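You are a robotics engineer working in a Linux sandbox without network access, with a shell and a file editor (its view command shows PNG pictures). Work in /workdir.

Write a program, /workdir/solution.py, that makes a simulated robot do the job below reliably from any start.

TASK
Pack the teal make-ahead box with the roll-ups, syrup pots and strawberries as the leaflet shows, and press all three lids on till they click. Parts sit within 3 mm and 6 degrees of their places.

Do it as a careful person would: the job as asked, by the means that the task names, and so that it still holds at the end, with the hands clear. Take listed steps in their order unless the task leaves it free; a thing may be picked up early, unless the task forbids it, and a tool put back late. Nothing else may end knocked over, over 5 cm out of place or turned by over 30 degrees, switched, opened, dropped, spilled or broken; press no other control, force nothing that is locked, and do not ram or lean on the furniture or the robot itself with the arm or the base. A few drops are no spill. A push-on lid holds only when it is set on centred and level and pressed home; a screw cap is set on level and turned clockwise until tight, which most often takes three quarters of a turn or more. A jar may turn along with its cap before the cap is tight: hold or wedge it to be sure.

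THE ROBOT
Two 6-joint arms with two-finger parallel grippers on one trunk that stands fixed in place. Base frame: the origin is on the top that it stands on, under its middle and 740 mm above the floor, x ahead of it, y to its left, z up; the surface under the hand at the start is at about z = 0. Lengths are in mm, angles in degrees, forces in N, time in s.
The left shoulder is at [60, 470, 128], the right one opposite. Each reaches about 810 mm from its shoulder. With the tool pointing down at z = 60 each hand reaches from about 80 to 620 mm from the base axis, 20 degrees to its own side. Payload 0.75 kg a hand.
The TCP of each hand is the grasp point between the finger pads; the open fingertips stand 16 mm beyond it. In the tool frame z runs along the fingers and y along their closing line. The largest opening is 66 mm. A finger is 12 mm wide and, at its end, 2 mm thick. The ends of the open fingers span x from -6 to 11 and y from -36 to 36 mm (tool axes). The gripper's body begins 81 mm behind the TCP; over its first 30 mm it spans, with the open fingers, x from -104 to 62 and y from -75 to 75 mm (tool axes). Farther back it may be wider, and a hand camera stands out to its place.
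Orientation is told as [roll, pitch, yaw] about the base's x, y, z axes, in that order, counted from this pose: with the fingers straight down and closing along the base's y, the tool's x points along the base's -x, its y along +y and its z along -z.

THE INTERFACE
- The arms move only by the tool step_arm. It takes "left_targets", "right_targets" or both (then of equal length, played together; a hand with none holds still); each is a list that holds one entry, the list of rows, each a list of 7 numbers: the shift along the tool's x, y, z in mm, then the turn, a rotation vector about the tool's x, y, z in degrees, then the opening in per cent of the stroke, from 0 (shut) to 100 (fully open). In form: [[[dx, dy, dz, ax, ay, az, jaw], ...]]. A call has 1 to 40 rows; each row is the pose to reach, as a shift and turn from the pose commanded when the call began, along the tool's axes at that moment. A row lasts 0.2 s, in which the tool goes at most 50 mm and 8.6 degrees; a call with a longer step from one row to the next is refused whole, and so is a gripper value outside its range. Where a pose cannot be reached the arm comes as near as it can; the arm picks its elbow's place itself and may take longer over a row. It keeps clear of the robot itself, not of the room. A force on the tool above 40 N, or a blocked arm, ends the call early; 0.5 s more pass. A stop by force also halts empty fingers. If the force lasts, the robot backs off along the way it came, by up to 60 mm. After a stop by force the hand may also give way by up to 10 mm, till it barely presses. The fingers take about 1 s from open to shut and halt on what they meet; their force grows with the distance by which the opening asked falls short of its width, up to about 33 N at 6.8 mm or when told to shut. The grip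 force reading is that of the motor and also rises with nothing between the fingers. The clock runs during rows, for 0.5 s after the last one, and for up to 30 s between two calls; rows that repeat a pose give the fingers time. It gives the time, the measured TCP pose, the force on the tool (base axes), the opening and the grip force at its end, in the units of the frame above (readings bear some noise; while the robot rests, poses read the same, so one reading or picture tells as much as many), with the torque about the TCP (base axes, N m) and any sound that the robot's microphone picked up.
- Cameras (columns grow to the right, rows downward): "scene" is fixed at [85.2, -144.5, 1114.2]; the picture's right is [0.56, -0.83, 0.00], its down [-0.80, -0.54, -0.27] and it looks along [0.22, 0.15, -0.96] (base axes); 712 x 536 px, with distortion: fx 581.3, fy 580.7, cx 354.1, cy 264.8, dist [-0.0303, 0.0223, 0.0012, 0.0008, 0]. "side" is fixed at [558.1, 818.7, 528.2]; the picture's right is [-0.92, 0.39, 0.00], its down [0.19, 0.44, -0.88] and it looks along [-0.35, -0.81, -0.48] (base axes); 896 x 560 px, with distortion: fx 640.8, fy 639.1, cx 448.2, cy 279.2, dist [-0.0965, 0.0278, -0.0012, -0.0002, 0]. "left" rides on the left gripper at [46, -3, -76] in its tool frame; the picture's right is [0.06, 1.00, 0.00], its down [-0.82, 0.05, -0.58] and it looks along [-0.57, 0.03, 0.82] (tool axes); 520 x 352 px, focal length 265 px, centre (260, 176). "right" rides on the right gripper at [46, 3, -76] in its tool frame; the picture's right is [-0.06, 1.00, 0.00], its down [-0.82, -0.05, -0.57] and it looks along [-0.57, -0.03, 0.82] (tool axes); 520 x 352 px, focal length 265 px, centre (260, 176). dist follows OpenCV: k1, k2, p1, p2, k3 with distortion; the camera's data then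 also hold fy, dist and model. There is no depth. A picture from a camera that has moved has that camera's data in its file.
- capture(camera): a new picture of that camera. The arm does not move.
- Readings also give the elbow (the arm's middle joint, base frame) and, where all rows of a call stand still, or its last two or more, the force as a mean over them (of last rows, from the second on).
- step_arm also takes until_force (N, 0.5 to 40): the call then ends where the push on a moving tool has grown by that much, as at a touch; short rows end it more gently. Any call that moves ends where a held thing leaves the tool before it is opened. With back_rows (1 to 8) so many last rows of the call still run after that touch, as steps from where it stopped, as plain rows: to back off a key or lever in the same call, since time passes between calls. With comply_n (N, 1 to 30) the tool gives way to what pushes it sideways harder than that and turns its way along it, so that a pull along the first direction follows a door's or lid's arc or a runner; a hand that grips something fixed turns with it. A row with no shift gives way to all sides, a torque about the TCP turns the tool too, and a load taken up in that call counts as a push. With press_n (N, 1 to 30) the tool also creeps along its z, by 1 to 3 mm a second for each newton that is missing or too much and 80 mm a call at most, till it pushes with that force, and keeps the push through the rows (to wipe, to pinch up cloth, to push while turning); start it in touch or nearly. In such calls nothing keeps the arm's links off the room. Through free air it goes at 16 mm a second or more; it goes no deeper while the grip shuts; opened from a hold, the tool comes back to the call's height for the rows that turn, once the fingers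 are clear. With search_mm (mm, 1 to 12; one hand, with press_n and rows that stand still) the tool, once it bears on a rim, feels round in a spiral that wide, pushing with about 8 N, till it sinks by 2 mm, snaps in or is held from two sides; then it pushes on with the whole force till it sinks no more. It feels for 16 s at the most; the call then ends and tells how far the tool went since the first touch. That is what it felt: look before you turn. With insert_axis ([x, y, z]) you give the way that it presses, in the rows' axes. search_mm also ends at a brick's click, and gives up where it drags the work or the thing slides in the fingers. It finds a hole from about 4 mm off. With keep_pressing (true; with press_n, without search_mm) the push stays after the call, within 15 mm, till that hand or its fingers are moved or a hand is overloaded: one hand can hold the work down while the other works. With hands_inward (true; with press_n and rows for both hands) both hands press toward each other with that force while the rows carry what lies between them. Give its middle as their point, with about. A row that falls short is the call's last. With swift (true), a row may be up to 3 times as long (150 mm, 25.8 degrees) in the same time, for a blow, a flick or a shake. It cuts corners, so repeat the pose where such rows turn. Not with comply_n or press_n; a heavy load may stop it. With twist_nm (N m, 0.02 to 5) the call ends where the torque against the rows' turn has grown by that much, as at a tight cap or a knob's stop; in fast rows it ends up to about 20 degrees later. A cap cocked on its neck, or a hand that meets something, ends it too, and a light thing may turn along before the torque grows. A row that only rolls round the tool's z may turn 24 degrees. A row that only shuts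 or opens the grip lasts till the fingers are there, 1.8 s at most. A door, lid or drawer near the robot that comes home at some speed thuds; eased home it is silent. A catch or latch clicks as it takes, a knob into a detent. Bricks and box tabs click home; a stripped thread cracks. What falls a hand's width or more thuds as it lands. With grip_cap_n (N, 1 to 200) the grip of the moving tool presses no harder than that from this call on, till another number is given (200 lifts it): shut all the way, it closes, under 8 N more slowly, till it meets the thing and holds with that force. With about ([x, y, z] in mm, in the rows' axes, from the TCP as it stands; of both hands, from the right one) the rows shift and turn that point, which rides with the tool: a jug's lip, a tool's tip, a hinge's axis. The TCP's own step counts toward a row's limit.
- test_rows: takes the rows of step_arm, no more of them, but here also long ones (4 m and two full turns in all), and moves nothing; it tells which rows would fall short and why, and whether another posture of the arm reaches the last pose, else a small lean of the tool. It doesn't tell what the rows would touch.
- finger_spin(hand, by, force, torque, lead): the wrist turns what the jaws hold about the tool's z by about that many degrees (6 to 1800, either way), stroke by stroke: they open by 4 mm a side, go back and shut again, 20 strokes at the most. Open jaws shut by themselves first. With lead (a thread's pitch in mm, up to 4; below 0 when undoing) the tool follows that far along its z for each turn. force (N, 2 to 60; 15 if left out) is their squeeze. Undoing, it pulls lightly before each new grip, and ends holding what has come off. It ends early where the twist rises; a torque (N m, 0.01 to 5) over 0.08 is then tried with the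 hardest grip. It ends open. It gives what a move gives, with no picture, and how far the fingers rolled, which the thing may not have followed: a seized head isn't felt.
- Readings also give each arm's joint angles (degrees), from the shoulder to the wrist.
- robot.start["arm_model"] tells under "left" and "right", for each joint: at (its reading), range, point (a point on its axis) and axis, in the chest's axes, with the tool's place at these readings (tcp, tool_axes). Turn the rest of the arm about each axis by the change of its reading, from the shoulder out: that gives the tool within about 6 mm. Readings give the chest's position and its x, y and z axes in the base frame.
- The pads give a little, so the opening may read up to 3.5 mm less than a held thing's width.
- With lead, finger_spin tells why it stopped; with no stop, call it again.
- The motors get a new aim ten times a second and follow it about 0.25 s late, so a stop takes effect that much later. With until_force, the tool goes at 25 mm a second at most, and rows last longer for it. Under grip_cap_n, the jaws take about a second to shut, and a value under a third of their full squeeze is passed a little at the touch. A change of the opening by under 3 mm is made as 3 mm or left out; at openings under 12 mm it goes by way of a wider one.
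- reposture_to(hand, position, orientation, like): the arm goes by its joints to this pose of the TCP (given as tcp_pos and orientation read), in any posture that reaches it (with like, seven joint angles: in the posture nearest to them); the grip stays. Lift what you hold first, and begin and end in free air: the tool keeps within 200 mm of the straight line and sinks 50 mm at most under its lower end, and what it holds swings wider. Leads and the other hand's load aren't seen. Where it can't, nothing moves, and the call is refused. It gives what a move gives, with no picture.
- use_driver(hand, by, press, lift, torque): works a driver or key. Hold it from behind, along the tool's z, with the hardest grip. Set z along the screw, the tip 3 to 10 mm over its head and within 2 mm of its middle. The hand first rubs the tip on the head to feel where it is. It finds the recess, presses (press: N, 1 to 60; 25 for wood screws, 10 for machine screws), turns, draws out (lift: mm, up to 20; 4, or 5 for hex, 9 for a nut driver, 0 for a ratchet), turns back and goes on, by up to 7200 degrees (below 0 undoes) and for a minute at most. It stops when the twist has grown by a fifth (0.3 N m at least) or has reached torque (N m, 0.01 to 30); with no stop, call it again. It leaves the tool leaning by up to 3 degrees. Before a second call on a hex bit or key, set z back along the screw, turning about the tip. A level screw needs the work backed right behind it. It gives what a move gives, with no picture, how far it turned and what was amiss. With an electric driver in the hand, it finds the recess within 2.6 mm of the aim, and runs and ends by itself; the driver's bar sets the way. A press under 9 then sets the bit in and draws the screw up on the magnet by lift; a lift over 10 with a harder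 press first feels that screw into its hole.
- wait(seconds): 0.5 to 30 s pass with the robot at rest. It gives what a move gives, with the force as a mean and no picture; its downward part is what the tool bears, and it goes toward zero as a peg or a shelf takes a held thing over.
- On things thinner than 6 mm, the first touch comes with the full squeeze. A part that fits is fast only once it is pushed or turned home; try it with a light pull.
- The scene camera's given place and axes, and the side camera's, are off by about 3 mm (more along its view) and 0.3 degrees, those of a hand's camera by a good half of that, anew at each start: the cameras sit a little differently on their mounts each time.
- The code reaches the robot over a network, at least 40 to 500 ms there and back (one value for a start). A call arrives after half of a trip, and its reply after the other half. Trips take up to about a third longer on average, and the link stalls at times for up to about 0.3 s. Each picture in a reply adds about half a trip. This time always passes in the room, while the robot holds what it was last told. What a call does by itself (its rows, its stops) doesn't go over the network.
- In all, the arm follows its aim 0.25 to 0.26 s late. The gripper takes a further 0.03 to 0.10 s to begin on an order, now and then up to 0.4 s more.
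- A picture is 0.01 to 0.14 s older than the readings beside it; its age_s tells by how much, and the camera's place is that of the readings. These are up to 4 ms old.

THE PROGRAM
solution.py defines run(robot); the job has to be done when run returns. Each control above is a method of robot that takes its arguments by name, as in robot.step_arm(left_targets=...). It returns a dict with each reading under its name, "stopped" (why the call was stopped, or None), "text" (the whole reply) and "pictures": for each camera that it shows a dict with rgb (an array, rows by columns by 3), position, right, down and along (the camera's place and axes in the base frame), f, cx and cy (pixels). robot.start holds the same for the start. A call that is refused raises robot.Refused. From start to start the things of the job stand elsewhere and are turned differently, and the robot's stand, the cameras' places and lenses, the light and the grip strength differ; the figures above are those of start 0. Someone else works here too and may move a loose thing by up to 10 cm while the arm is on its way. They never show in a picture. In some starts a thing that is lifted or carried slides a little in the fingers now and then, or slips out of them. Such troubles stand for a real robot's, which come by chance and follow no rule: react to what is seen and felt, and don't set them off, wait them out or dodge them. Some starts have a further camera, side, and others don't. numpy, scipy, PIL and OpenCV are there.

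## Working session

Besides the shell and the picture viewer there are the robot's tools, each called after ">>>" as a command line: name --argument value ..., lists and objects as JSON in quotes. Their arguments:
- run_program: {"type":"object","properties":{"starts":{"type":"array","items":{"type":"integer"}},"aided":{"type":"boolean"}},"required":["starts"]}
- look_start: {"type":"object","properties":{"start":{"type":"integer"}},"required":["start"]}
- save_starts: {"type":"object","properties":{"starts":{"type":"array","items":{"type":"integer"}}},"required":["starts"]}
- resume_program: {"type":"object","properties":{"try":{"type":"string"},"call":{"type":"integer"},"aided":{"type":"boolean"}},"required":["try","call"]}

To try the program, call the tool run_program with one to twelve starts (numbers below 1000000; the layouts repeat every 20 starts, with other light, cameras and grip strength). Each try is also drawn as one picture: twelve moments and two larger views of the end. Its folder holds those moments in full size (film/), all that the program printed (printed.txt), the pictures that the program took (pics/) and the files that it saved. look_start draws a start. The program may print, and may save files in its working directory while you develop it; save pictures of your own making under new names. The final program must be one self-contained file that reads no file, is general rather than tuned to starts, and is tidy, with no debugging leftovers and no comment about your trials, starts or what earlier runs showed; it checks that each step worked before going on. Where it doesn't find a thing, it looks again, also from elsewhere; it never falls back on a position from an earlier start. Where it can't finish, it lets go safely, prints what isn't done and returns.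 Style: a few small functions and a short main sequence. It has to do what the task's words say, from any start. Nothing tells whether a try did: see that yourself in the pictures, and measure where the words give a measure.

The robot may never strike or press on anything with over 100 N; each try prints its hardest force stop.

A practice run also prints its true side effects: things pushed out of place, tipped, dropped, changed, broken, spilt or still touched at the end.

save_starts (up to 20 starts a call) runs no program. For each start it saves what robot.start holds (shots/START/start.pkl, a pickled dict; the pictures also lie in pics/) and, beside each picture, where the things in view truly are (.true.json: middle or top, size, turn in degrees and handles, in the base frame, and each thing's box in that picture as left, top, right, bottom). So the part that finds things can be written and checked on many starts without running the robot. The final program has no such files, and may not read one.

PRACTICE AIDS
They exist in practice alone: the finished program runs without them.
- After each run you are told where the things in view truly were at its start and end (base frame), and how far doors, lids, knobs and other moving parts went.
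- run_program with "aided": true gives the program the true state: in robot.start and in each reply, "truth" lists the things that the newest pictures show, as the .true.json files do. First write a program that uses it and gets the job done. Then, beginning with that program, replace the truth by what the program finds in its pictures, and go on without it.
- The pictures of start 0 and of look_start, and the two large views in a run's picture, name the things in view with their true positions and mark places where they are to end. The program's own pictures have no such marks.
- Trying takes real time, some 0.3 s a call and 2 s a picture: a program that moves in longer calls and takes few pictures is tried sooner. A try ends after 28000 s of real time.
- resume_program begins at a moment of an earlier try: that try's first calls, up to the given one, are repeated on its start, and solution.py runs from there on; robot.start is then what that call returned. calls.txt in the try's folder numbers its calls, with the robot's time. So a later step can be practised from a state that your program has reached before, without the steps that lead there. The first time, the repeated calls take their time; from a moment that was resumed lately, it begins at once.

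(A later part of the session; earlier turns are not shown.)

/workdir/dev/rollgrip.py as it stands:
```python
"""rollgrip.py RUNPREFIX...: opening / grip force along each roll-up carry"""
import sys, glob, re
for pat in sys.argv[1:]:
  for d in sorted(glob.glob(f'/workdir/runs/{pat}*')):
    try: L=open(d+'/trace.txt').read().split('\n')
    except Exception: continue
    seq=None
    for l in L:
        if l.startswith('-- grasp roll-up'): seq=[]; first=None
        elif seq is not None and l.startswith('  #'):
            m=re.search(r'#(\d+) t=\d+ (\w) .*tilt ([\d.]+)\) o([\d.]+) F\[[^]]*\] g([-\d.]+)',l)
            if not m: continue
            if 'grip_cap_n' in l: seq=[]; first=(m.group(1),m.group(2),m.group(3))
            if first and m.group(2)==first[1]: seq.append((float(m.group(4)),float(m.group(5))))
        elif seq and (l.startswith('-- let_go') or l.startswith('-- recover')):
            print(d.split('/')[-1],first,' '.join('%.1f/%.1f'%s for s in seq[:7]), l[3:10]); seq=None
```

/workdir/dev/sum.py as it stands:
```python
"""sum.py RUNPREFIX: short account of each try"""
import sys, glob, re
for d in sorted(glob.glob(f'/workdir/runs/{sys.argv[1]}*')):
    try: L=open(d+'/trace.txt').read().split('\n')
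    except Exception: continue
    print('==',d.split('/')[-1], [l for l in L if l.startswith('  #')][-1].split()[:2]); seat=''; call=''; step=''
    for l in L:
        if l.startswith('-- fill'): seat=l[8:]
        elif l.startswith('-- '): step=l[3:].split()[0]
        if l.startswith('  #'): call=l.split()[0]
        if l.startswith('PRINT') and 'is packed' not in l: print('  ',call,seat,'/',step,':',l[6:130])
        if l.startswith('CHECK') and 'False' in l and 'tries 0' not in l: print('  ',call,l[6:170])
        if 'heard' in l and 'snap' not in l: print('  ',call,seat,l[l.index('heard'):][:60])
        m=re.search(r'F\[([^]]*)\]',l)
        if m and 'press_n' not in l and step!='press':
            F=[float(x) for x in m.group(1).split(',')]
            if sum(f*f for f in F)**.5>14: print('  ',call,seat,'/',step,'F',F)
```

>>> run_program --starts '[60,61,69,71,72,73,74,75,76,77]' --aided true

```text
start 60: the program ran to its end; ended at 1441 s after 731 calls; force stops 0; side effects: bb roll1 broken; picture: runs/032_start60/film.png
truly, at the start (base frame, mm): make-ahead box middle [344.0, -11.0, 28.0], turned -83.0 degrees; long divider middle [283.0, -260.0, 27.0], turned -90.0 degrees; short divider middle [243.0, -225.0, 27.0], turned -90.0 degrees; roll-up rack middle [395.0, 359.0, 24.0], turned 87.0 degrees; french toast roll-up middle [484.0, 225.0, 22.0], turned -90.0 degrees; french toast roll-up middle [428.0, 225.0, 22.0], turned -90.0 degrees; french toast roll-up middle [372.0, 225.0, 22.0], turned -90.0 degrees; french toast roll-up middle [316.0, 225.0, 22.0], turned -90.0 degrees; syrup pot middle [260.0, 410.0, 21.0], turned -90.0 degrees; garnish strawberry middle [253.0, 260.0, 21.0], turned -90.0 degrees; syrup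 pot middle [260.0, 335.0, 21.0], turned -90.0 degrees; garnish strawberry middle [253.0, 185.0, 21.0], turned -90.0 degrees; syrup pot lid middle [132.0, -285.0, 5.0], turned 85.0 degrees; syrup pot lid middle [264.0, -447.0, 9.0], turned -79.0 degrees; make-ahead box lid middle [415.0, -315.0, 18.0], turned -90.0 degrees; make-ahead box leaflet middle [630.0, -10.0, 133.0], turned -90.0 degrees
truly, at the end (base frame, mm): make-ahead box middle [187.0, 5.0, 28.0], turned -90.0 degrees; long divider middle [187.0, -3.0, 27.0], turned 0.0 degrees; short divider middle [187.0, -56.0, 27.0], turned -90.0 degrees; roll-up rack middle [187.0, 60.0, 24.0], turned 90.0 degrees; french toast roll-up middle [214.0, 59.0, 21.0], turned 90.0 degrees; french toast roll-up middle [160.0, 58.0, 20.0], turned -90.0 degrees; french toast roll-up middle [250.0, 60.0, 21.0], turned -90.0 degrees; french toast roll-up middle [122.0, 58.0, 21.0], turned -90.0 degrees; syrup pot middle [140.0, -76.0, 21.0], turned -148.0 degrees; garnish strawberry middle [140.0, -32.0, 20.0], turned -5.0 degrees; syrup pot middle [233.0, -79.0, 21.0], turned -88.0 degrees; garnish strawberry middle [233.0, -32.0, 20.0], turned 1.0 degrees; syrup pot lid middle [233.0, -79.0, 36.0], turned 130.0 degrees; syrup pot lid middle [140.0, -76.0, 35.0], turned -50.0 degrees; make-ahead box lid middle [187.0, 5.0, 62.0], turned -90.0 degrees; box lid tray middle [365.0, -315.0, 8.0], turned -90.0 degrees
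Setback: stopped in row 4 (left hand): the held thing left the tool; the commanded pose is now the measured one
Setback: stopped in row 4 (left hand): the held thing left the tool; the commanded pose is now the measured one
Setback: stopped in row 5 (left hand): the held thing left the tool; the commanded pose is now the measured one
Setback: the fingers do not get round the strawberry
Setback: stopped in row 4 (right hand): the held thing left the tool; the commanded pose is now the measured one
The box is packed and its three lids have clicked.

start 61: the program ran to its end; ended at 950 s after 561 calls; force stops 0; side effects: none; picture: runs/032_start61/film.png
truly, at the start (base frame, mm): make-ahead box middle [362.0, -19.0, 28.0], turned -93.0 degrees; long divider middle [130.0, -268.0, 23.0], turned -130.0 degrees; short divider middle [243.0, -225.0, 27.0], turned -90.0 degrees; roll-up rack middle [410.0, 380.0, 24.0], turned -90.0 degrees; french toast roll-up middle [484.0, 225.0, 22.0], turned -90.0 degrees; french toast roll-up middle [428.0, 225.0, 22.0], turned -90.0 degrees; french toast roll-up middle [372.0, 225.0, 22.0], turned -90.0 degrees; french toast roll-up middle [316.0, 225.0, 22.0], turned -90.0 degrees; syrup pot middle [240.0, 425.0, 21.0], turned 82.0 degrees; garnish strawberry middle [253.0, 260.0, 21.0], turned -90.0 degrees; syrup pot middle [260.0, 335.0, 21.0], turned -90.0 degrees; garnish strawberry middle [253.0, 185.0, 21.0], turned -90.0 degrees; syrup pot lid middle [245.0, -345.0, 9.0], turned -90.0 degrees; syrup pot lid middle [261.0, -447.0, 9.0], turned 12.0 degrees; make-ahead box lid middle [415.0, -315.0, 18.0], turned -90.0 degrees; roll-up tray middle [365.0, 295.0, 9.0], turned -90.0 degrees
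truly, at the end (base frame, mm): make-ahead box middle [196.0, 7.0, 28.0], turned -90.0 degrees; long divider middle [195.0, -1.0, 27.0], turned 180.0 degrees; short divider middle [195.0, -53.0, 27.0], turned -90.0 degrees; roll-up rack middle [196.0, 62.0, 24.0], turned -90.0 degrees; french toast roll-up middle [222.0, 61.0, 21.0], turned -90.0 degrees; french toast roll-up middle [171.0, 61.0, 21.0], turned -90.0 degrees; french toast roll-up middle [259.0, 62.0, 21.0], turned -90.0 degrees; french toast roll-up middle [131.0, 61.0, 21.0], turned -90.0 degrees; syrup pot middle [148.0, -75.0, 21.0], turned 8.0 degrees; garnish strawberry middle [149.0, -30.0, 20.0], turned -1.0 degrees; syrup pot middle [243.0, -75.0, 21.0], turned -76.0 degrees; garnish strawberry middle [243.0, -29.0, 20.0], turned 0.0 degrees; syrup pot lid middle [243.0, -75.0, 35.0], turned -48.0 degrees; syrup pot lid middle [148.0, -75.0, 36.0], turned 42.0 degrees; make-ahead box lid middle [196.0, 7.0, 63.0], turned -90.0 degrees; box lid tray middle [365.0, -315.0, 8.0], turned -90.0 degrees
The box is packed and its three lids have clicked.

start 69: the program ran to its end; ended at 1057 s after 609 calls; force stops 0; side effects: none; picture: runs/032_start69/film.png
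truly, at the start (base frame, mm): make-ahead box middle [328.0, 100.0, 28.0], turned -89.0 degrees; long divider middle [283.0, -160.0, 27.0], turned -90.0 degrees; short divider middle [243.0, -125.0, 27.0], turned -90.0 degrees; roll-up rack middle [418.0, 449.0, 25.0], turned -97.0 degrees; french toast roll-up middle [484.0, 325.0, 22.0], turned -90.0 degrees; french toast roll-up middle [428.0, 325.0, 22.0], turned -90.0 degrees; french toast roll-up middle [372.0, 325.0, 22.0], turned -90.0 degrees; french toast roll-up middle [316.0, 325.0, 22.0], turned -90.0 degrees; syrup pot middle [260.0, 510.0, 21.0], turned -90.0 degrees; garnish strawberry middle [253.0, 360.0, 21.0], turned -90.0 degrees; syrup pot middle [260.0, 435.0, 21.0], turned -90.0 degrees; garnish strawberry middle [253.0, 285.0, 21.0], turned -90.0 degrees; syrup pot lid middle [140.0, -298.0, 5.0], turned -79.0 degrees; syrup pot lid middle [255.0, -325.0, 9.0], turned -90.0 degrees; make-ahead box lid middle [415.0, -215.0, 18.0], turned -90.0 degrees; roll-up tray middle [365.0, 395.0, 9.0], turned -90.0 degrees
truly, at the end (base frame, mm): make-ahead box middle [192.0, 79.0, 28.0], turned -91.0 degrees; long divider middle [191.0, 71.0, 27.0], turned 179.0 degrees; short divider middle [191.0, 19.0, 27.0], turned -91.0 degrees; roll-up rack middle [192.0, 133.0, 24.0], turned -91.0 degrees; french toast roll-up middle [218.0, 131.0, 21.0], turned -91.0 degrees; french toast roll-up middle [165.0, 133.0, 21.0], turned -91.0 degrees; french toast roll-up middle [255.0, 131.0, 21.0], turned -91.0 degrees; french toast roll-up middle [127.0, 133.0, 21.0], turned -91.0 degrees; syrup pot middle [144.0, -2.0, 21.0], turned 166.0 degrees; garnish strawberry middle [146.0, 44.0, 20.0], turned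 0.0 degrees; syrup pot middle [239.0, -5.0, 21.0], turned -151.0 degrees; garnish strawberry middle [238.0, 42.0, 20.0], turned 0.0 degrees; syrup pot lid middle [239.0, -6.0, 36.0], turned -35.0 degrees; syrup pot lid middle [144.0, -2.0, 35.0], turned -45.0 degrees; make-ahead box lid middle [192.0, 79.0, 63.0], turned -91.0 degrees; roll-up tray middle [365.0, 395.0, 9.0], turned -90.0 degrees
Setback: the box is not where it was
The box is packed and its three lids have clicked.

start 71: the program ran to its end; ended at 1012 s after 553 calls; force stops 0; side effects: none; picture: runs/032_start71/film.png
truly, at the start (base frame, mm): make-ahead box middle [372.0, -2.0, 28.0], turned -97.0 degrees; long divider middle [283.0, -260.0, 27.0], turned -90.0 degrees; short divider middle [243.0, -225.0, 27.0], turned -90.0 degrees; roll-up rack middle [405.0, 398.0, 24.0], turned -89.0 degrees; french toast roll-up middle [481.0, 245.0, 22.0], turned -89.0 degrees; french toast roll-up middle [426.0, 244.0, 22.0], turned -89.0 degrees; french toast roll-up middle [370.0, 243.0, 22.0], turned -89.0 degrees; french toast roll-up middle [314.0, 242.0, 22.0], turned -89.0 degrees; syrup pot middle [255.0, 426.0, 21.0], turned -89.0 degrees; garnish strawberry middle [250.0, 275.0, 21.0], turned -89.0 degrees; syrup pot middle [276.0, 364.0, 21.0], turned -61.0 degrees; garnish strawberry middle [252.0, 200.0, 21.0], turned -89.0 degrees; syrup pot lid middle [59.0, -339.0, 5.0], turned 138.0 degrees; syrup pot lid middle [266.0, -430.0, 9.0], turned -121.0 degrees; make-ahead box lid middle [415.0, -315.0, 18.0], turned -90.0 degrees; roll-up tray middle [362.0, 312.0, 9.0], turned -89.0 degrees
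truly, at the end (base frame, mm): make-ahead box middle [196.0, 7.0, 28.0], turned -90.0 degrees; long divider middle [196.0, -1.0, 27.0], turned 0.0 degrees; short divider middle [195.0, -53.0, 27.0], turned -90.0 degrees; roll-up rack middle [197.0, 61.0, 24.0], turned -90.0 degrees; french toast roll-up middle [222.0, 61.0, 21.0], turned -90.0 degrees; french toast roll-up middle [170.0, 60.0, 21.0], turned -90.0 degrees; french toast roll-up middle [260.0, 61.0, 21.0], turned -90.0 degrees; french toast roll-up middle [133.0, 62.0, 21.0], turned -90.0 degrees; syrup pot middle [149.0, -75.0, 21.0], turned -164.0 degrees; garnish strawberry middle [149.0, -31.0, 20.0], turned 1.0 degrees; syrup pot middle [243.0, -77.0, 21.0], turned -77.0 degrees; garnish strawberry middle [243.0, -31.0, 20.0], turned 0.0 degrees; syrup pot lid middle [243.0, -77.0, 36.0], turned 153.0 degrees; syrup pot lid middle [149.0, -75.0, 35.0], turned -62.0 degrees; make-ahead box lid middle [196.0, 7.0, 62.0], turned -90.0 degrees; box lid tray middle [365.0, -315.0, 8.0], turned -90.0 degrees
The box is packed and its three lids have clicked.

start 72: the program ran to its end; ended at 979 s after 635 calls; force stops 0; side effects: none; picture: runs/032_start72/film.png
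truly, at the start (base frame, mm): make-ahead box middle [266.0, -34.0, 28.0], turned -7.0 degrees; long divider middle [283.0, -260.0, 27.0], turned -90.0 degrees; short divider middle [243.0, -225.0, 27.0], turned -90.0 degrees; roll-up rack middle [410.0, 380.0, 24.0], turned -90.0 degrees; french toast roll-up middle [484.0, 225.0, 22.0], turned -90.0 degrees; french toast roll-up middle [428.0, 225.0, 22.0], turned -90.0 degrees; french toast roll-up middle [372.0, 225.0, 22.0], turned -90.0 degrees; french toast roll-up middle [316.0, 225.0, 22.0], turned -90.0 degrees; syrup pot middle [260.0, 410.0, 21.0], turned -90.0 degrees; garnish strawberry middle [253.0, 260.0, 21.0], turned -90.0 degrees; syrup pot middle [260.0, 335.0, 21.0], turned -90.0 degrees; garnish strawberry middle [253.0, 185.0, 21.0], turned -90.0 degrees; syrup pot lid middle [135.0, -312.0, 5.0], turned -47.0 degrees; syrup pot lid middle [255.0, -425.0, 9.0], turned -90.0 degrees; make-ahead box lid middle [415.0, -315.0, 18.0], turned -90.0 degrees; roll-up tray middle [365.0, 295.0, 9.0], turned -90.0 degrees
truly, at the end (base frame, mm): make-ahead box middle [195.0, 7.0, 28.0], turned -90.0 degrees; long divider middle [195.0, 0.0, 27.0], turned 180.0 degrees; short divider middle [195.0, -53.0, 27.0], turned -90.0 degrees; roll-up rack middle [196.0, 62.0, 24.0], turned -90.0 degrees; french toast roll-up middle [222.0, 62.0, 21.0], turned 90.0 degrees; french toast roll-up middle [169.0, 61.0, 21.0], turned -90.0 degrees; french toast roll-up middle [260.0, 61.0, 21.0], turned -90.0 degrees; french toast roll-up middle [131.0, 61.0, 21.0], turned -90.0 degrees; syrup pot middle [149.0, -75.0, 21.0], turned -151.0 degrees; garnish strawberry middle [150.0, -29.0, 20.0], turned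 0.0 degrees; syrup pot middle [241.0, -75.0, 21.0], turned -75.0 degrees; garnish strawberry middle [242.0, -30.0, 20.0], turned 0.0 degrees; syrup pot lid middle [241.0, -75.0, 36.0], turned 29.0 degrees; syrup pot lid middle [149.0, -74.0, 36.0], turned -30.0 degrees; make-ahead box lid middle [195.0, 7.0, 63.0], turned -90.0 degrees; box lid tray middle [365.0, -315.0, 8.0], turned -90.0 degrees
The box is packed and its three lids have clicked.

start 73: the program ran to its end; ended at 1205 s after 606 calls; force stops 0; side effects: none; picture: runs/032_start73/film.png
truly, at the start (base frame, mm): make-ahead box middle [271.0, -3.0, 28.0], turned 164.0 degrees; long divider middle [283.0, -260.0, 27.0], turned -90.0 degrees; short divider middle [243.0, -225.0, 27.0], turned -90.0 degrees; roll-up rack middle [410.0, 380.0, 24.0], turned -90.0 degrees; french toast roll-up middle [484.0, 225.0, 22.0], turned -90.0 degrees; french toast roll-up middle [428.0, 225.0, 22.0], turned -90.0 degrees; french toast roll-up middle [372.0, 225.0, 22.0], turned -90.0 degrees; french toast roll-up middle [316.0, 225.0, 22.0], turned -90.0 degrees; syrup pot middle [260.0, 410.0, 21.0], turned -90.0 degrees; garnish strawberry middle [253.0, 260.0, 21.0], turned -90.0 degrees; syrup pot middle [260.0, 335.0, 21.0], turned -90.0 degrees; garnish strawberry middle [253.0, 185.0, 21.0], turned -90.0 degrees; syrup pot lid middle [98.0, -278.0, 5.0], turned -92.0 degrees; syrup pot lid middle [267.0, -443.0, 9.0], turned -104.0 degrees; make-ahead box lid middle [415.0, -315.0, 18.0], turned -90.0 degrees; roll-up tray middle [365.0, 295.0, 9.0], turned -90.0 degrees
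truly, at the end (base frame, mm): make-ahead box middle [192.0, 10.0, 28.0], turned -88.0 degrees; long divider middle [192.0, 2.0, 27.0], turned 2.0 degrees; short divider middle [194.0, -50.0, 27.0], turned -88.0 degrees; roll-up rack middle [190.0, 64.0, 24.0], turned -89.0 degrees; french toast roll-up middle [216.0, 64.0, 21.0], turned 92.0 degrees; french toast roll-up middle [163.0, 62.0, 21.0], turned -88.0 degrees; french toast roll-up middle [253.0, 65.0, 21.0], turned -89.0 degrees; french toast roll-up middle [125.0, 61.0, 21.0], turned -89.0 degrees; syrup pot middle [148.0, -73.0, 21.0], turned -142.0 degrees; garnish strawberry middle [253.0, 260.0, 21.0], turned -90.0 degrees; syrup pot middle [240.0, -71.0, 21.0], turned -74.0 degrees; garnish strawberry middle [255.0, 195.0, 24.0], turned -19.0 degrees; syrup pot lid middle [241.0, -71.0, 36.0], turned -46.0 degrees; syrup pot lid middle [148.0, -73.0, 35.0], turned -42.0 degrees; make-ahead box lid middle [415.0, -315.0, 18.0], turned -90.0 degrees; box lid tray middle [365.0, -315.0, 8.0], turned -90.0 degrees
Setback: stopped in row 10 (left hand): the held thing left the tool; the commanded pose is now the measured one
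Setback: the strawberry is not where it was
Setback: the strawberry is not where it was
Setback: the strawberry is not where it was
Setback: stopped in row 30 (left hand): the held thing left the tool; the commanded pose is now the measured one
Setback: the fingers have missed the strawberry
Setback: the strawberry is not where it was
Setback: the fingers have missed the strawberry
Stopped: the strawberry could not be put in place
Not done: strawberry, strawberry, box lid

start 74: the program ran to its end; ended at 1237 s after 653 calls; force stops 0; side effects: none; picture: runs/032_start74/film.png
truly, at the start (base frame, mm): make-ahead box middle [345.0, 90.0, 28.0], turned -90.0 degrees; long divider middle [283.0, -160.0, 27.0], turned -90.0 degrees; short divider middle [243.0, -125.0, 27.0], turned -90.0 degrees; roll-up rack middle [410.0, 480.0, 24.0], turned -90.0 degrees; french toast roll-up middle [484.0, 325.0, 22.0], turned -90.0 degrees; french toast roll-up middle [428.0, 325.0, 22.0], turned -90.0 degrees; french toast roll-up middle [372.0, 325.0, 22.0], turned -90.0 degrees; french toast roll-up middle [316.0, 325.0, 22.0], turned -90.0 degrees; syrup pot middle [260.0, 510.0, 21.0], turned -90.0 degrees; garnish strawberry middle [253.0, 360.0, 21.0], turned -90.0 degrees; syrup pot middle [260.0, 435.0, 21.0], turned -90.0 degrees; garnish strawberry middle [253.0, 285.0, 21.0], turned -90.0 degrees; syrup pot lid middle [74.0, -246.0, 5.0], turned 179.0 degrees; syrup pot lid middle [255.0, -325.0, 9.0], turned -90.0 degrees; make-ahead box lid middle [415.0, -215.0, 18.0], turned -90.0 degrees; box lid tray middle [365.0, -215.0, 8.0], turned -90.0 degrees
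truly, at the end (base frame, mm): make-ahead box middle [195.0, 81.0, 28.0], turned -89.0 degrees; long divider middle [196.0, 73.0, 27.0], turned -179.0 degrees; short divider middle [196.0, 21.0, 27.0], turned -89.0 degrees; roll-up rack middle [195.0, 134.0, 24.0], turned -89.0 degrees; french toast roll-up middle [220.0, 135.0, 21.0], turned -90.0 degrees; french toast roll-up middle [168.0, 134.0, 21.0], turned -89.0 degrees; french toast roll-up middle [260.0, 135.0, 21.0], turned -89.0 degrees; french toast roll-up middle [130.0, 135.0, 21.0], turned -89.0 degrees; syrup pot middle [150.0, -2.0, 21.0], turned 166.0 degrees; garnish strawberry middle [150.0, 44.0, 20.0], turned 1.0 degrees; syrup pot middle [244.0, -1.0, 21.0], turned -150.0 degrees; garnish strawberry middle [242.0, 45.0, 20.0], turned 1.0 degrees; syrup pot lid middle [244.0, -1.0, 35.0], turned -150.0 degrees; syrup pot lid middle [150.0, -2.0, 35.0], turned -44.0 degrees; make-ahead box lid middle [196.0, 81.0, 63.0], turned -89.0 degrees; roll-up tray middle [365.0, 395.0, 9.0], turned -90.0 degrees
The box is packed and its three lids have clicked.

start 75: the program ran to its end; ended at 1020 s after 592 calls; force stops 0; side effects: none; picture: runs/032_start75/film.png
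truly, at the start (base frame, mm): make-ahead box middle [336.0, -10.0, 28.0], turned -84.0 degrees; long divider middle [283.0, -260.0, 27.0], turned -90.0 degrees; short divider middle [243.0, -225.0, 27.0], turned -90.0 degrees; roll-up rack middle [410.0, 380.0, 24.0], turned -90.0 degrees; french toast roll-up middle [484.0, 225.0, 22.0], turned -90.0 degrees; french toast roll-up middle [428.0, 225.0, 22.0], turned -90.0 degrees; french toast roll-up middle [372.0, 225.0, 22.0], turned -90.0 degrees; french toast roll-up middle [316.0, 225.0, 22.0], turned -90.0 degrees; syrup pot middle [254.0, 420.0, 21.0], turned -49.0 degrees; garnish strawberry middle [253.0, 260.0, 21.0], turned -90.0 degrees; syrup pot middle [260.0, 335.0, 21.0], turned -90.0 degrees; garnish strawberry middle [253.0, 185.0, 21.0], turned -90.0 degrees; syrup pot lid middle [132.0, -354.0, 5.0], turned 161.0 degrees; syrup pot lid middle [255.0, -425.0, 9.0], turned -90.0 degrees; make-ahead box lid middle [415.0, -315.0, 18.0], turned -90.0 degrees; roll-up tray middle [365.0, 295.0, 9.0], turned -90.0 degrees
truly, at the end (base frame, mm): make-ahead box middle [190.0, 9.0, 28.0], turned -90.0 degrees; long divider middle [190.0, 1.0, 27.0], turned -180.0 degrees; short divider middle [190.0, -51.0, 27.0], turned -89.0 degrees; roll-up rack middle [189.0, 64.0, 24.0], turned -89.0 degrees; french toast roll-up middle [216.0, 64.0, 21.0], turned 91.0 degrees; french toast roll-up middle [162.0, 63.0, 21.0], turned -89.0 degrees; french toast roll-up middle [254.0, 64.0, 21.0], turned -89.0 degrees; french toast roll-up middle [124.0, 63.0, 21.0], turned -89.0 degrees; syrup pot middle [144.0, -74.0, 21.0], turned -124.0 degrees; garnish strawberry middle [145.0, -28.0, 20.0], turned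 -1.0 degrees; syrup pot middle [238.0, -73.0, 21.0], turned -90.0 degrees; garnish strawberry middle [238.0, -28.0, 20.0], turned 0.0 degrees; syrup pot lid middle [238.0, -73.0, 35.0], turned -109.0 degrees; syrup pot lid middle [144.0, -74.0, 36.0], turned -29.0 degrees; make-ahead box lid middle [190.0, 9.0, 62.0], turned -90.0 degrees; box lid tray middle [365.0, -315.0, 8.0], turned -90.0 degrees
Setback: the box is not where it was
The box is packed and its three lids have clicked.

start 76: the program ran to its end; ended at 992 s after 549 calls; force stops 0; side effects: none; picture: runs/032_start76/film.png
truly, at the start (base frame, mm): make-ahead box middle [338.0, 88.0, 28.0], turned -96.0 degrees; long divider middle [283.0, -160.0, 27.0], turned -90.0 degrees; short divider middle [243.0, -125.0, 27.0], turned -90.0 degrees; roll-up rack middle [410.0, 480.0, 24.0], turned -90.0 degrees; french toast roll-up middle [484.0, 325.0, 22.0], turned -90.0 degrees; french toast roll-up middle [428.0, 325.0, 22.0], turned -90.0 degrees; french toast roll-up middle [372.0, 325.0, 22.0], turned -90.0 degrees; french toast roll-up middle [316.0, 325.0, 22.0], turned -90.0 degrees; syrup pot middle [281.0, 517.0, 21.0], turned -117.0 degrees; garnish strawberry middle [253.0, 360.0, 21.0], turned -90.0 degrees; syrup pot middle [260.0, 435.0, 21.0], turned -90.0 degrees; garnish strawberry middle [253.0, 285.0, 21.0], turned -90.0 degrees; syrup pot lid middle [75.0, -299.0, 5.0], turned -66.0 degrees; syrup pot lid middle [247.0, -334.0, 9.0], turned -33.0 degrees; make-ahead box lid middle [415.0, -215.0, 18.0], turned -90.0 degrees; roll-up tray middle [365.0, 395.0, 9.0], turned -90.0 degrees
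truly, at the end (base frame, mm): make-ahead box middle [200.0, 75.0, 28.0], turned -90.0 degrees; long divider middle [200.0, 67.0, 27.0], turned -180.0 degrees; short divider middle [200.0, 15.0, 27.0], turned -90.0 degrees; roll-up rack middle [200.0, 129.0, 24.0], turned -90.0 degrees; french toast roll-up middle [227.0, 129.0, 21.0], turned -90.0 degrees; french toast roll-up middle [173.0, 130.0, 21.0], turned -90.0 degrees; french toast roll-up middle [263.0, 130.0, 21.0], turned -90.0 degrees; french toast roll-up middle [135.0, 128.0, 21.0], turned -90.0 degrees; syrup pot middle [153.0, -7.0, 21.0], turned 138.0 degrees; garnish strawberry middle [155.0, 39.0, 20.0], turned -2.0 degrees; syrup pot middle [247.0, -7.0, 21.0], turned -151.0 degrees; garnish strawberry middle [247.0, 40.0, 20.0], turned 0.0 degrees; syrup pot lid middle [153.0, -7.0, 36.0], turned -111.0 degrees; syrup pot lid middle [247.0, -7.0, 36.0], turned -3.0 degrees; make-ahead box lid middle [200.0, 75.0, 63.0], turned -90.0 degrees; roll-up tray middle [365.0, 395.0, 9.0], turned -90.0 degrees
Setback: the box is not where it was
The box is packed and its three lids have clicked.

start 77: the program ran to its end; ended at 1343 s after 771 calls; force stops 0; side effects: none; picture: runs/032_start77/film.png
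truly, at the start (base frame, mm): make-ahead box middle [348.0, -4.0, 28.0], turned -1.0 degrees; long divider middle [205.0, -293.0, 23.0], turned 92.0 degrees; short divider middle [243.0, -225.0, 27.0], turned -90.0 degrees; roll-up rack middle [410.0, 380.0, 24.0], turned -90.0 degrees; french toast roll-up middle [484.0, 225.0, 22.0], turned -90.0 degrees; french toast roll-up middle [428.0, 225.0, 22.0], turned -90.0 degrees; french toast roll-up middle [372.0, 225.0, 22.0], turned -90.0 degrees; french toast roll-up middle [316.0, 225.0, 22.0], turned -90.0 degrees; syrup pot middle [260.0, 410.0, 21.0], turned -90.0 degrees; garnish strawberry middle [253.0, 260.0, 21.0], turned -90.0 degrees; syrup pot middle [260.0, 335.0, 21.0], turned -90.0 degrees; garnish strawberry middle [253.0, 185.0, 21.0], turned -90.0 degrees; syrup pot lid middle [100.0, -339.0, 5.0], turned -159.0 degrees; syrup pot lid middle [255.0, -425.0, 9.0], turned -90.0 degrees; make-ahead box lid middle [415.0, -315.0, 18.0], turned -90.0 degrees; roll-up tray middle [365.0, 295.0, 9.0], turned -90.0 degrees
truly, at the end (base frame, mm): make-ahead box middle [195.0, 3.0, 28.0], turned -90.0 degrees; long divider middle [195.0, -5.0, 27.0], turned 0.0 degrees; short divider middle [195.0, -57.0, 27.0], turned -90.0 degrees; roll-up rack middle [195.0, 57.0, 24.0], turned -90.0 degrees; french toast roll-up middle [222.0, 56.0, 21.0], turned 90.0 degrees; french toast roll-up middle [168.0, 57.0, 21.0], turned -90.0 degrees; french toast roll-up middle [259.0, 57.0, 21.0], turned -90.0 degrees; french toast roll-up middle [130.0, 56.0, 21.0], turned -91.0 degrees; syrup pot middle [148.0, -80.0, 21.0], turned -151.0 degrees; garnish strawberry middle [149.0, -35.0, 20.0], turned 0.0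 degrees; syrup pot middle [242.0, -80.0, 21.0], turned -75.0 degrees; garnish strawberry middle [242.0, -35.0, 20.0], turned 0.0 degrees; syrup pot lid middle [242.0, -80.0, 36.0], turned -84.0 degrees; syrup pot lid middle [148.0, -80.0, 36.0], turned -30.0 degrees; make-ahead box lid middle [195.0, 3.0, 63.0], turned -90.0 degrees; box lid tray middle [366.0, -315.0, 8.0], turned -90.0 degrees
The box is packed and its three lids have clicked.
```

```bash
cd /workdir; python3 dev/sum.py 032 | cut -c1-200; python3 dev/final.py 032; python3 dev/rollgrip.py 032_start60
```

```text
== 032_start60 ['#731', 't=1441']
   #270 roll-up False offset [ 5.26 -0.08  0.66] tries 1 rel [-5.2  1.2 -0.6 -0.1  0.6 -0.3] TRUE in box (-51.0 -27.0 21.0 | 0.0 tilt 0.0) 14
   #287 roll-up False offset [3.4  0.07 0.5 ] tries 2 rel [-3.3  2.1 -0.3 -0.2  0.5  0.2] TRUE in box (-50.0 -28.0 21.0 | 0.0 tilt 0.0) 27
   #303 rack False offset [2.27 0.2  0.38] tries 1 rel [ -2.4  -1.4   0.1   0.1   0.  179.6] TRUE in box (-56.0 -1.0 4.0 | 180.0 tilt 0.0) 0
   #309 rack False offset [2.29 0.22 0.41] tries 1 rel [ -2.5  -1.3   0.2   0.    0.  179.6] TRUE in box (-56.0 -1.0 4.0 | 180.0 tilt 0.0) 0
   #538 strawberry / grasp : Setback: stopped in row 4 (left hand): the held thing left the tool; the commanded pose is now the measured one
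   #556 strawberry / grasp : Setback: stopped in row 4 (left hand): the held thing left the tool; the commanded pose is now the measured one
   #574 strawberry / grasp : Setback: stopped in row 5 (left hand): the held thing left the tool; the commanded pose is now the measured one
   #613 strawberry False offset [ 2.48  0.21 12.14] tries 1 rel [-1.3 -2.1  0.1 -0.  -0.4 12.1] TRUE in box (38.0 -49.0 4.3 | 100.0 tilt 0.0) 18
   #619 strawberry / grasp : Setback: the fingers do not get round the strawberry
   #624 strawberry False offset [ 1.85  0.5  17.04] tries 2 rel [ 0.1 -1.8  0.2 -0.1 -0.9 17. ] TRUE in box (37.0 -48.0 4.3 | 101.0 tilt 0.0) 18
   #648 strawberry False offset [ 1.68  0.59 11.11] tries 3 rel [  1.2   1.1   0.5  -0.2  -0.3 -11.1] TRUE in box (34.0 -47.0 4.3 | 81.0 tilt 0.0) 18
   #653 strawberry False offset [1.6  0.69 8.94] tries 3 rel [ 1.2  1.1  0.5 -0.3 -0.6 -8.9] TRUE in box (34.0 -47.0 4.3 | 81.0 tilt 0.0) 18
   #661 strawberry / grasp : Setback: stopped in row 4 (right hand): the held thing left the tool; the commanded pose is now the measured one
   #672 strawberry False offset [5.14 1.58 2.87] tries 4 rel [ 3.  -4.2  1.2 -5.3  1.2 -2.6] TRUE in box (39.0 -43.0 4.3 | 83.0 tilt 0.0) 0
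== 032_start61 ['#561', 't=950']
   #56 box / carry F [-1.7, 5.1, 13.5]
== 032_start69 ['#609', 't=1057']
   #36 box / approach : Setback: the box is not where it was
   #136 short divider / carry F [-1.8, -8.2, 13.7]
   #263 rack False offset [2.37 0.07 0.18] tries 1 rel [   0.9    2.1   -0.3    0.1    0.3 -179.9] TRUE in box (-55.0 1.0 4.0 | 1.0 tilt 0.0) 0
   #269 rack False offset [2.01 0.23 0.24] tries 1 rel [   0.4    1.8   -0.2    0.1    0.4 -179.8] TRUE in box (-55.0 1.0 4.0 | 1.0 tilt 0.0) 0
   #287 rack False offset [3.13 0.49 0.28] tries 2 rel [  -1.7    2.6    0.    -0.1    0.4 -179.8] TRUE in box (-56.0 2.0 4.0 | 1.0 tilt 0.0) 0
== 032_start71 ['#553', 't=1012']
== 032_start72 ['#635', 't=979']
   #299 roll-up False offset [ 3.34 -0.72  0.5 ] tries 1 rel [  -3.3   -0.4   -0.8   -0.2    0.1 -179.5] TRUE in box (-54.0 28.0 21.0 | 180.0 tilt 0.0) 14
   #519 roll-up False offset [2.73 0.2  0.92] tries 2 rel [  2.7  -1.2  -0.6  -1.4  -0.4 179.9] TRUE in box (-57.0 28.0 21.0 | 180.0 tilt 0.0) 14
   #524 roll-up False offset [2.76 0.16 0.92] tries 2 rel [   2.7   -1.    -0.6    1.4    0.5 -180. ] TRUE in box (-57.0 28.0 21.0 | 180.0 tilt 0.0) 14
   #542 roll-up False offset [3.36 0.05 0.94] tries 3 rel [  -3.4    0.1   -0.7   -1.5    0.1 -180. ] TRUE in box (-52.0 27.0 21.0 | 180.0 tilt 0.0) 14
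   #558 roll-up False offset [ 3.03 -0.77  0.47] tries 4 rel [  -3.     0.7   -1.1   -0.6    0.1 -179.8] TRUE in box (-54.0 27.0 21.0 | 180.0 tilt 0.0) 14
   #571 rack False offset [1.75 1.01 0.31] tries 1 rel [  -2.5    0.2    0.6    0.1   -0.4 -179.7] TRUE in box (-56.0 1.0 4.0 | 0.0 tilt 0.0) 0
   #575 rack False offset [1.81 1.01 0.27] tries 1 rel [  -2.6    0.3    0.6    0.1   -0.4 -179.7] TRUE in box (-57.0 1.0 4.0 | 0.0 tilt 0.0) 0
== 032_start73 ['#606', 't=1205']
   #266 roll-up False offset [2.44 0.29 0.25] tries 1 rel [-2.4  0.6  0.1  0.  -0.2  0.1] TRUE in box (-50.0 -28.0 21.0 | 0.0 tilt 0.0) 13
   #283 roll-up False offset [2.77 0.44 0.28] tries 2 rel [-2.8 -0.8  0.2  0.  -0.3 -0. ] TRUE in box (-50.0 -26.0 21.0 | 0.0 tilt 0.0) 13
   #298 roll-up False offset [3.26 0.31 0.37] tries 3 rel [ 3.3 -0.7  0.3 -0.  -0.   0.4] TRUE in box (-56.0 -26.0 21.0 | 0.0 tilt 0.0) 13
   #495 strawberry / carry : Setback: stopped in row 10 (left hand): the held thing left the tool; the commanded pose is now the measured one
   #504 strawberry / approach : Setback: the strawberry is not where it was
   #514 strawberry False offset [ 97.98  30.31 171.64] tries 1 rel [  23.5   95.1   30.3   -0.     0.  -171.6] TRUE in box (-61.0 70.0 31.3 | -122.0 tilt 0.0) 98
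   #527 strawberry / approach : Setback: the strawberry is not where it was
   #535 strawberry False offset [97.13 34.46 31.17] tries 1 rel [ 26.5  93.4  29.8   7.7  11.1 -29.2] TRUE in box (-57.8 70.0 35.3 | -134.0 tilt 0.0) 113
   #548 strawberry / approach : Setback: the strawberry is not where it was
   #556 strawberry False offset [90.85 34.67 30.44] tries 1 rel [ 31.8  85.1  31.3  -0.8  -9.1 -29.1] TRUE in box (-51.7 76.9 33.3 | 118.0 tilt 0.0) 122
   #566 strawberry / grasp : Setback: stopped in row 30 (left hand): the held thing left the tool; the commanded pose is now the measured one
   #577 strawberry False offset [219.26   1.57  25.9 ] tries 1 rel [ 15.5 218.7   1.6  -0.   -0.   25.9] TRUE in box (-176.9 63.2 8.3 | 63.0 tilt 0.0) 114
   #583 strawberry / grasp : Setback: the fingers have missed the strawberry
   #587 strawberry / approach : Setback: the strawberry is not where it was
   #595 strawberry False offset [222.34   1.63  28.98] tries 1 rel [ 19.7 221.5   1.6   0.   -0.   29. ] TRUE in box (-179.8 66.3 8.3 | 66.0 tilt 0.0) 114
   #601 strawberry / grasp : Setback: the fingers have missed the strawberry
   #604 strawberry / recover : Stopped: the strawberry could not be put in place
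   #606 strawberry / recover : Not done: strawberry, strawberry, box lid
== 032_start74 ['#653', 't=1237']
   #208 roll-up False offset [1.83 0.25 0.11] tries 1 rel [ 1.8  0.5  0.2  0.1 -0.   0.1] TRUE in box (-56.0 -64.0 21.0 | 0.0 tilt 0.0) 13
   #224 roll-up False offset [1.91 1.06 0.5 ] tries 2 rel [ 1.8  1.7  0.7  0.  -0.5  0.1] TRUE in box (-55.0 -64.0 21.0 | 0.0 tilt 0.0) 12
   #238 rack False offset [1.74 0.13 0.15] tries 1 rel [  -1.3   -1.4    0.     0.2   -0.  -179.9] TRUE in box (-55.0 -1.0 4.0 | 0.0 tilt 0.0) 0
   #242 rack False offset [2.29 0.15 0.13] tries 1 rel [  -1.2   -1.9    0.     0.2   -0.  -180. ] TRUE in box (-55.0 -1.0 4.0 | 0.0 tilt 0.0) 0
   #297 rack False offset [2.02 0.21 0.15] tries 2 rel [ -1.    1.7   0.1  -0.2   0.  179.9] TRUE in box (-54.0 2.0 4.0 | 0.0 tilt 0.0) 0
   #303 rack False offset [1.83 0.19 0.16] tries 2 rel [ -1.    1.5   0.1  -0.2   0.  179.9] TRUE in box (-54.0 2.0 4.0 | 0.0 tilt 0.0) 0
   #352 roll-up False offset [2.76 0.21 0.02] tries 3 rel [-2.7 -1.1  0.2 -0.  -0.  -0. ] TRUE in box (-50.0 -62.0 21.0 | 0.0 tilt 0.0) 13
   #358 roll-up False offset [2.77 0.28 0.04] tries 3 rel [-2.8 -1.   0.3 -0.   0.  -0. ] TRUE in box (-50.0 -62.0 21.0 | 0.0 tilt 0.0) 13
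== 032_start75 ['#592', 't=1020']
   #60 box / approach : Setback: the box is not where it was
   #71 box False offset [74.03  0.28  0.74] tries 1 rel [20.5 71.1 -0.1 -0.  -0.1 -0.7]
== 032_start76 ['#549', 't=992']
   #37 box / approach : Setback: the box is not where it was
== 032_start77 ['#771', 't=1343']
   #173 rack False offset [1.37 0.65 0.29] tries 1 rel [  1.6   0.7   0.3   0.3   0.2 179.8] TRUE in box (-52.0 1.0 4.0 | 0.0 tilt 0.0) 0
   #223 roll-up False offset [1.72 0.67 0.4 ] tries 1 rel [-1.7 -0.   0.6  0.1 -0.1  0.4] TRUE in box (-52.0 -63.0 21.0 | 0.0 tilt 0.0) 12
   #270 roll-up False offset [3.34 1.59 0.29] tries 1 rel [ 3.3 -1.4  1.4 -0.   0.2 -0.2] TRUE in box (-54.0 64.0 21.0 | 0.0 tilt 0.0) 10
   #285 rack False offset [1.94 0.9  0.38] tries 2 rel [  0.7   1.7   0.4   0.2   0.4 179.7] TRUE in box (-53.0 3.0 4.0 | 0.0 tilt 0.0) 0
   #289 rack False offset [2.88 0.91 0.27] tries 2 rel [  0.9   2.6   0.4   0.2   0.4 179.9] TRUE in box (-53.0 3.0 4.0 | 0.0 tilt 0.0) 0
   #307 rack False offset [2.87 0.91 0.22] tries 3 rel [  1.   -2.5   0.5   0.2   0.2 179.8] TRUE in box (-53.0 -3.0 4.0 | 0.0 tilt 0.0) 0
   #331 roll-up False offset [2.4  1.4  0.84] tries 2 rel [-2.3 -2.1  1.  -0.3 -0.5  0.7] TRUE in box (-52.0 65.0 21.0 | 0.0 tilt 0.0) 13
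   #347 roll-up False offset [2.91 1.27 0.36] tries 3 rel [ 2.8 -2.8  1.  -0.  -0.3  0.2] TRUE in box (-57.0 66.0 21.0 | 0.0 tilt 0.0) 13
   #361 rack False offset [2.43 0.96 0.31] tries 4 rel [  -1.1    2.1    0.6   -0.2   -0.2 -179.7] TRUE in box (-55.0 2.0 4.0 | 0.0 tilt 0.0) 0
   #365 rack False offset [2.71 0.97 0.23] tries 4 rel [  -1.1    2.4    0.6   -0.2   -0.3 -179.8] TRUE in box (-55.0 2.0 4.0 | 0.0 tilt 0.0) 0
   #388 roll-up False offset [3.27 1.44 1.19] tries 4 rel [-3.2 -1.6  0.8  0.  -0.8  0.9] TRUE in box (-50.0 64.0 21.0 | 0.0 tilt 0.0) 13
   #403 roll-up False offset [2.32 2.   0.63] tries 4 rel [ 2.3 -1.7  1.5 -0.1 -0.6  0.1] TRUE in box (-55.0 65.0 21.0 | -1.0 tilt 0.0) 13
   #421 rack False offset [2.65 1.08 0.3 ] tries 4 rel [   1.1    2.3    0.6   -0.3   -0.3 -179.8] TRUE in box (-52.0 2.0 4.0 | 0.0 tilt 0.0) 0
   #427 rack False offset [2.56 1.09 0.29] tries 4 rel [   1.1    2.2    0.6   -0.3   -0.3 -179.8] TRUE in box (-52.0 2.0 4.0 | 0.0 tilt 0.0) 0
   #477 roll-up False offset [2.52 1.29 0.5 ] tries 2 rel [ 2.5  0.4  1.1 -0.1 -0.2 -0.5] TRUE in box (-56.0 -64.0 21.0 | 0.0 tilt 0.0) 13
   #483 roll-up False offset [2.59 1.24 0.45] tries 2 rel [ 2.6  0.4  1.2 -0.1 -0.1 -0.4] TRUE in box (-56.0 -64.0 21.0 | 0.0 tilt 0.0) 13
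03260  ra(0.0 0.0|-0.4 0.4) ro(0.0 -1.2|-0.8 -0.8) ro(1.0 -0.8|0.5 -0.7) ro(1.0 -0.1|0.4 0.3) ro(2.0 -1.9|1.5 -1.9) st(1.2 -1.0|1.6 -1.1) st(1.1 -0.9|1.1 -1.0)
03261  ra(-1.0 0.0|-1.7 0.3) ro(-1.0 -1.2|-0.4 2.7) ro(-0.0 -0.8|-0.9 -0.5) ro(0.0 -0.1|-0.3 0.3) ro(-0.0 1.1|-0.5 1.5) st(-0.8 0.0|-0.6 -0.3) st(0.2 0.0|0.4 0.4)
03269  ra(0.0 -1.3|0.0 -0.9) ro(0.9 -1.9|1.1 -1.7) ro(2.1 -2.1|0.8 -2.1) ro(1.6 -0.8|1.8 -0.1) ro(1.5 -1.6|0.8 -0.7) st(-0.6 -0.4|0.3 -1.3) st(-1.0 0.6|-0.8 0.5)
03271  ra(-0.2 1.0|-0.4 0.9) ro(0.0 -0.2|-0.3 2.2) ro(-1.0 1.4|-1.3 1.4) ro(0.0 0.1|-0.1 0.5) ro(-0.0 0.1|-0.0 0.2) st(1.2 0.0|1.4 -0.3) st(0.2 0.0|0.6 0.4)
03272  ra(-1.3 1.0|-0.4 0.9) ro(-0.6 -0.2|-0.1 0.7) ro(-0.7 0.2|-0.5 0.2) ro(-0.9 0.8|-0.5 -0.3) ro(-0.2 0.1|0.7 -0.2) st(0.2 0.0|0.7 -0.3) st(-0.8 2.0|-0.3 1.1)
03274  ra(1.0 0.4|0.6 0.7) ro(1.1 1.3|0.8 2.1) ro(-1.1 -0.4|-1.6 -0.2) ro(0.2 -0.7|-0.2 -0.1) ro(0.8 -0.5|0.2 -0.1) st(0.0 -0.6|-0.1 -1.4) st(-0.6 1.4|-0.3 0.5)
03275  ra(-1.4 -0.4|-1.3 -0.1) ro(-1.4 0.4|-1.2 1.2) ro(-0.0 -1.3|-0.8 -1.0) ro(-0.4 0.5|-0.8 0.6) ro(-0.0 -1.3|-0.4 -1.0) st(0.2 1.0|1.1 0.1) st(0.2 2.0|-0.1 0.9)
03276  ra(-0.0 -0.3|-0.3 -0.1) ro(-1.0 -1.5|0.7 3.0) ro(1.0 -1.2|0.9 -1.4) ro(-0.0 0.6|0.1 1.3) ro(-1.0 -1.2|-0.5 -0.8) st(-1.8 0.0|-0.6 -0.9) st(-0.8 2.0|-0.1 1.2)
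03277  ra(0.0 0.0|-0.5 0.1) ro(0.0 -0.4|-1.2 2.5) ro(1.0 -0.8|0.2 -0.2) ro(1.0 0.9|1.2 0.9) ro(-0.0 -0.9|-0.8 -0.7) st(1.2 0.0|1.4 -0.9) st(1.2 1.0|0.9 0.8)
('rack', (-54, 0)) 9 true [-0.32  0.04] [0.73 0.68] believed [-0.5   0.23] [0.64 0.55] diff sd [0.44 0.19] max 1.6
('roll-up', (-54, 64.15)) 9 true [-0.23 -0.51] [0.81 0.93] believed [-0.17  1.31] [0.82 1.54] diff sd [0.82 1.51] max 2.1
('roll-up', (-54, -64.15)) 9 true [ 0.27 -0.67] [1.03 0.92] believed [-0.29 -0.51] [0.87 0.96] diff sd [0.44 0.25] max 3.0
('roll-up', (-54, 26.1)) 9 true [0.26 0.14] [0.74 0.58] believed [0.18 0.37] [0.78 0.48] diff sd [0.33 0.54] max 1.7
('roll-up', (-54, -26.1)) 9 true [ 0.35 -0.68] [0.87 0.91] believed [ 0.1  -0.41] [0.71 0.88] diff sd [0.52 0.31] max 2.8
('syrup pot', (83.5, 47)) 9 true [-0.69  0.  ] [0.89 0.67] believed [-0.4   0.16] [0.67 0.45] diff sd [0.54 0.57] max 1.8
('syrup pot', (83.5, -47)) 9 true [-1.29  0.19] [0.43 0.58] believed [-1.03 -0.15] [0.55 0.53] diff sd [0.3  0.67] max 1.8
('strawberry', (36.8, 47)) 9 true [ 0.09 -0.11] [0.98 0.52] believed [ 0.58 -0.72] [0.81 0.49] diff sd [0.38 0.31] max 1.8
('strawberry', (36.8, -47)) 9 true [-0.03  0.9 ] [0.77 0.98] believed [0.16 0.54] [0.6 0.6] diff sd [0.31 0.53] max 2.2
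('long divider', (9, 0)) 9 true [-1.04 -0.26] [0.41 0.43] believed [-1.21 -0.02] [0.2  0.31] diff sd [0.3  0.39] max 1.5
('short divider', (61.5, 0)) 9 true [-1.44 -0.3 ] [0.36 0.38] believed [-1.03 -0.23] [0.63 0.38] diff sd [0.4  0.37] max 1.9
032_start60 ('184', 'l', '17.1') 20.5/9.3 20.5/4.8 20.5/4.3 20.5/5.3 20.5/4.8 20.5/5.2 20.5/4.6 let_go 
032_start60 ('218', 'l', '17.0') 20.3/1.5 21.1/3.8 21.1/3.8 21.1/3.8 21.1/3.6 21.1/4.2 21.1/3.8 let_go 
032_start60 ('251', 'l', '11.0') 19.0/9.1 19.6/4.7 19.6/4.4 19.6/4.9 19.6/4.4 19.6/4.9 19.6/4.2 let_go 
032_start60 ('277', 'l', '11.0') 19.0/7.3 19.2/4.5 19.2/4.3 19.2/4.4 let_go 
032_start60 ('294', 'l', '11.0') 17.9/4.3 18.9/4.8 18.9/5.2 let_go 
032_start60 ('335', 'l', '11.2') 21.6/3.6 21.6/3.1 21.6/3.7 21.6/3.4 21.6/4.0 21.6/3.7 21.6/3.6 let_go 
```

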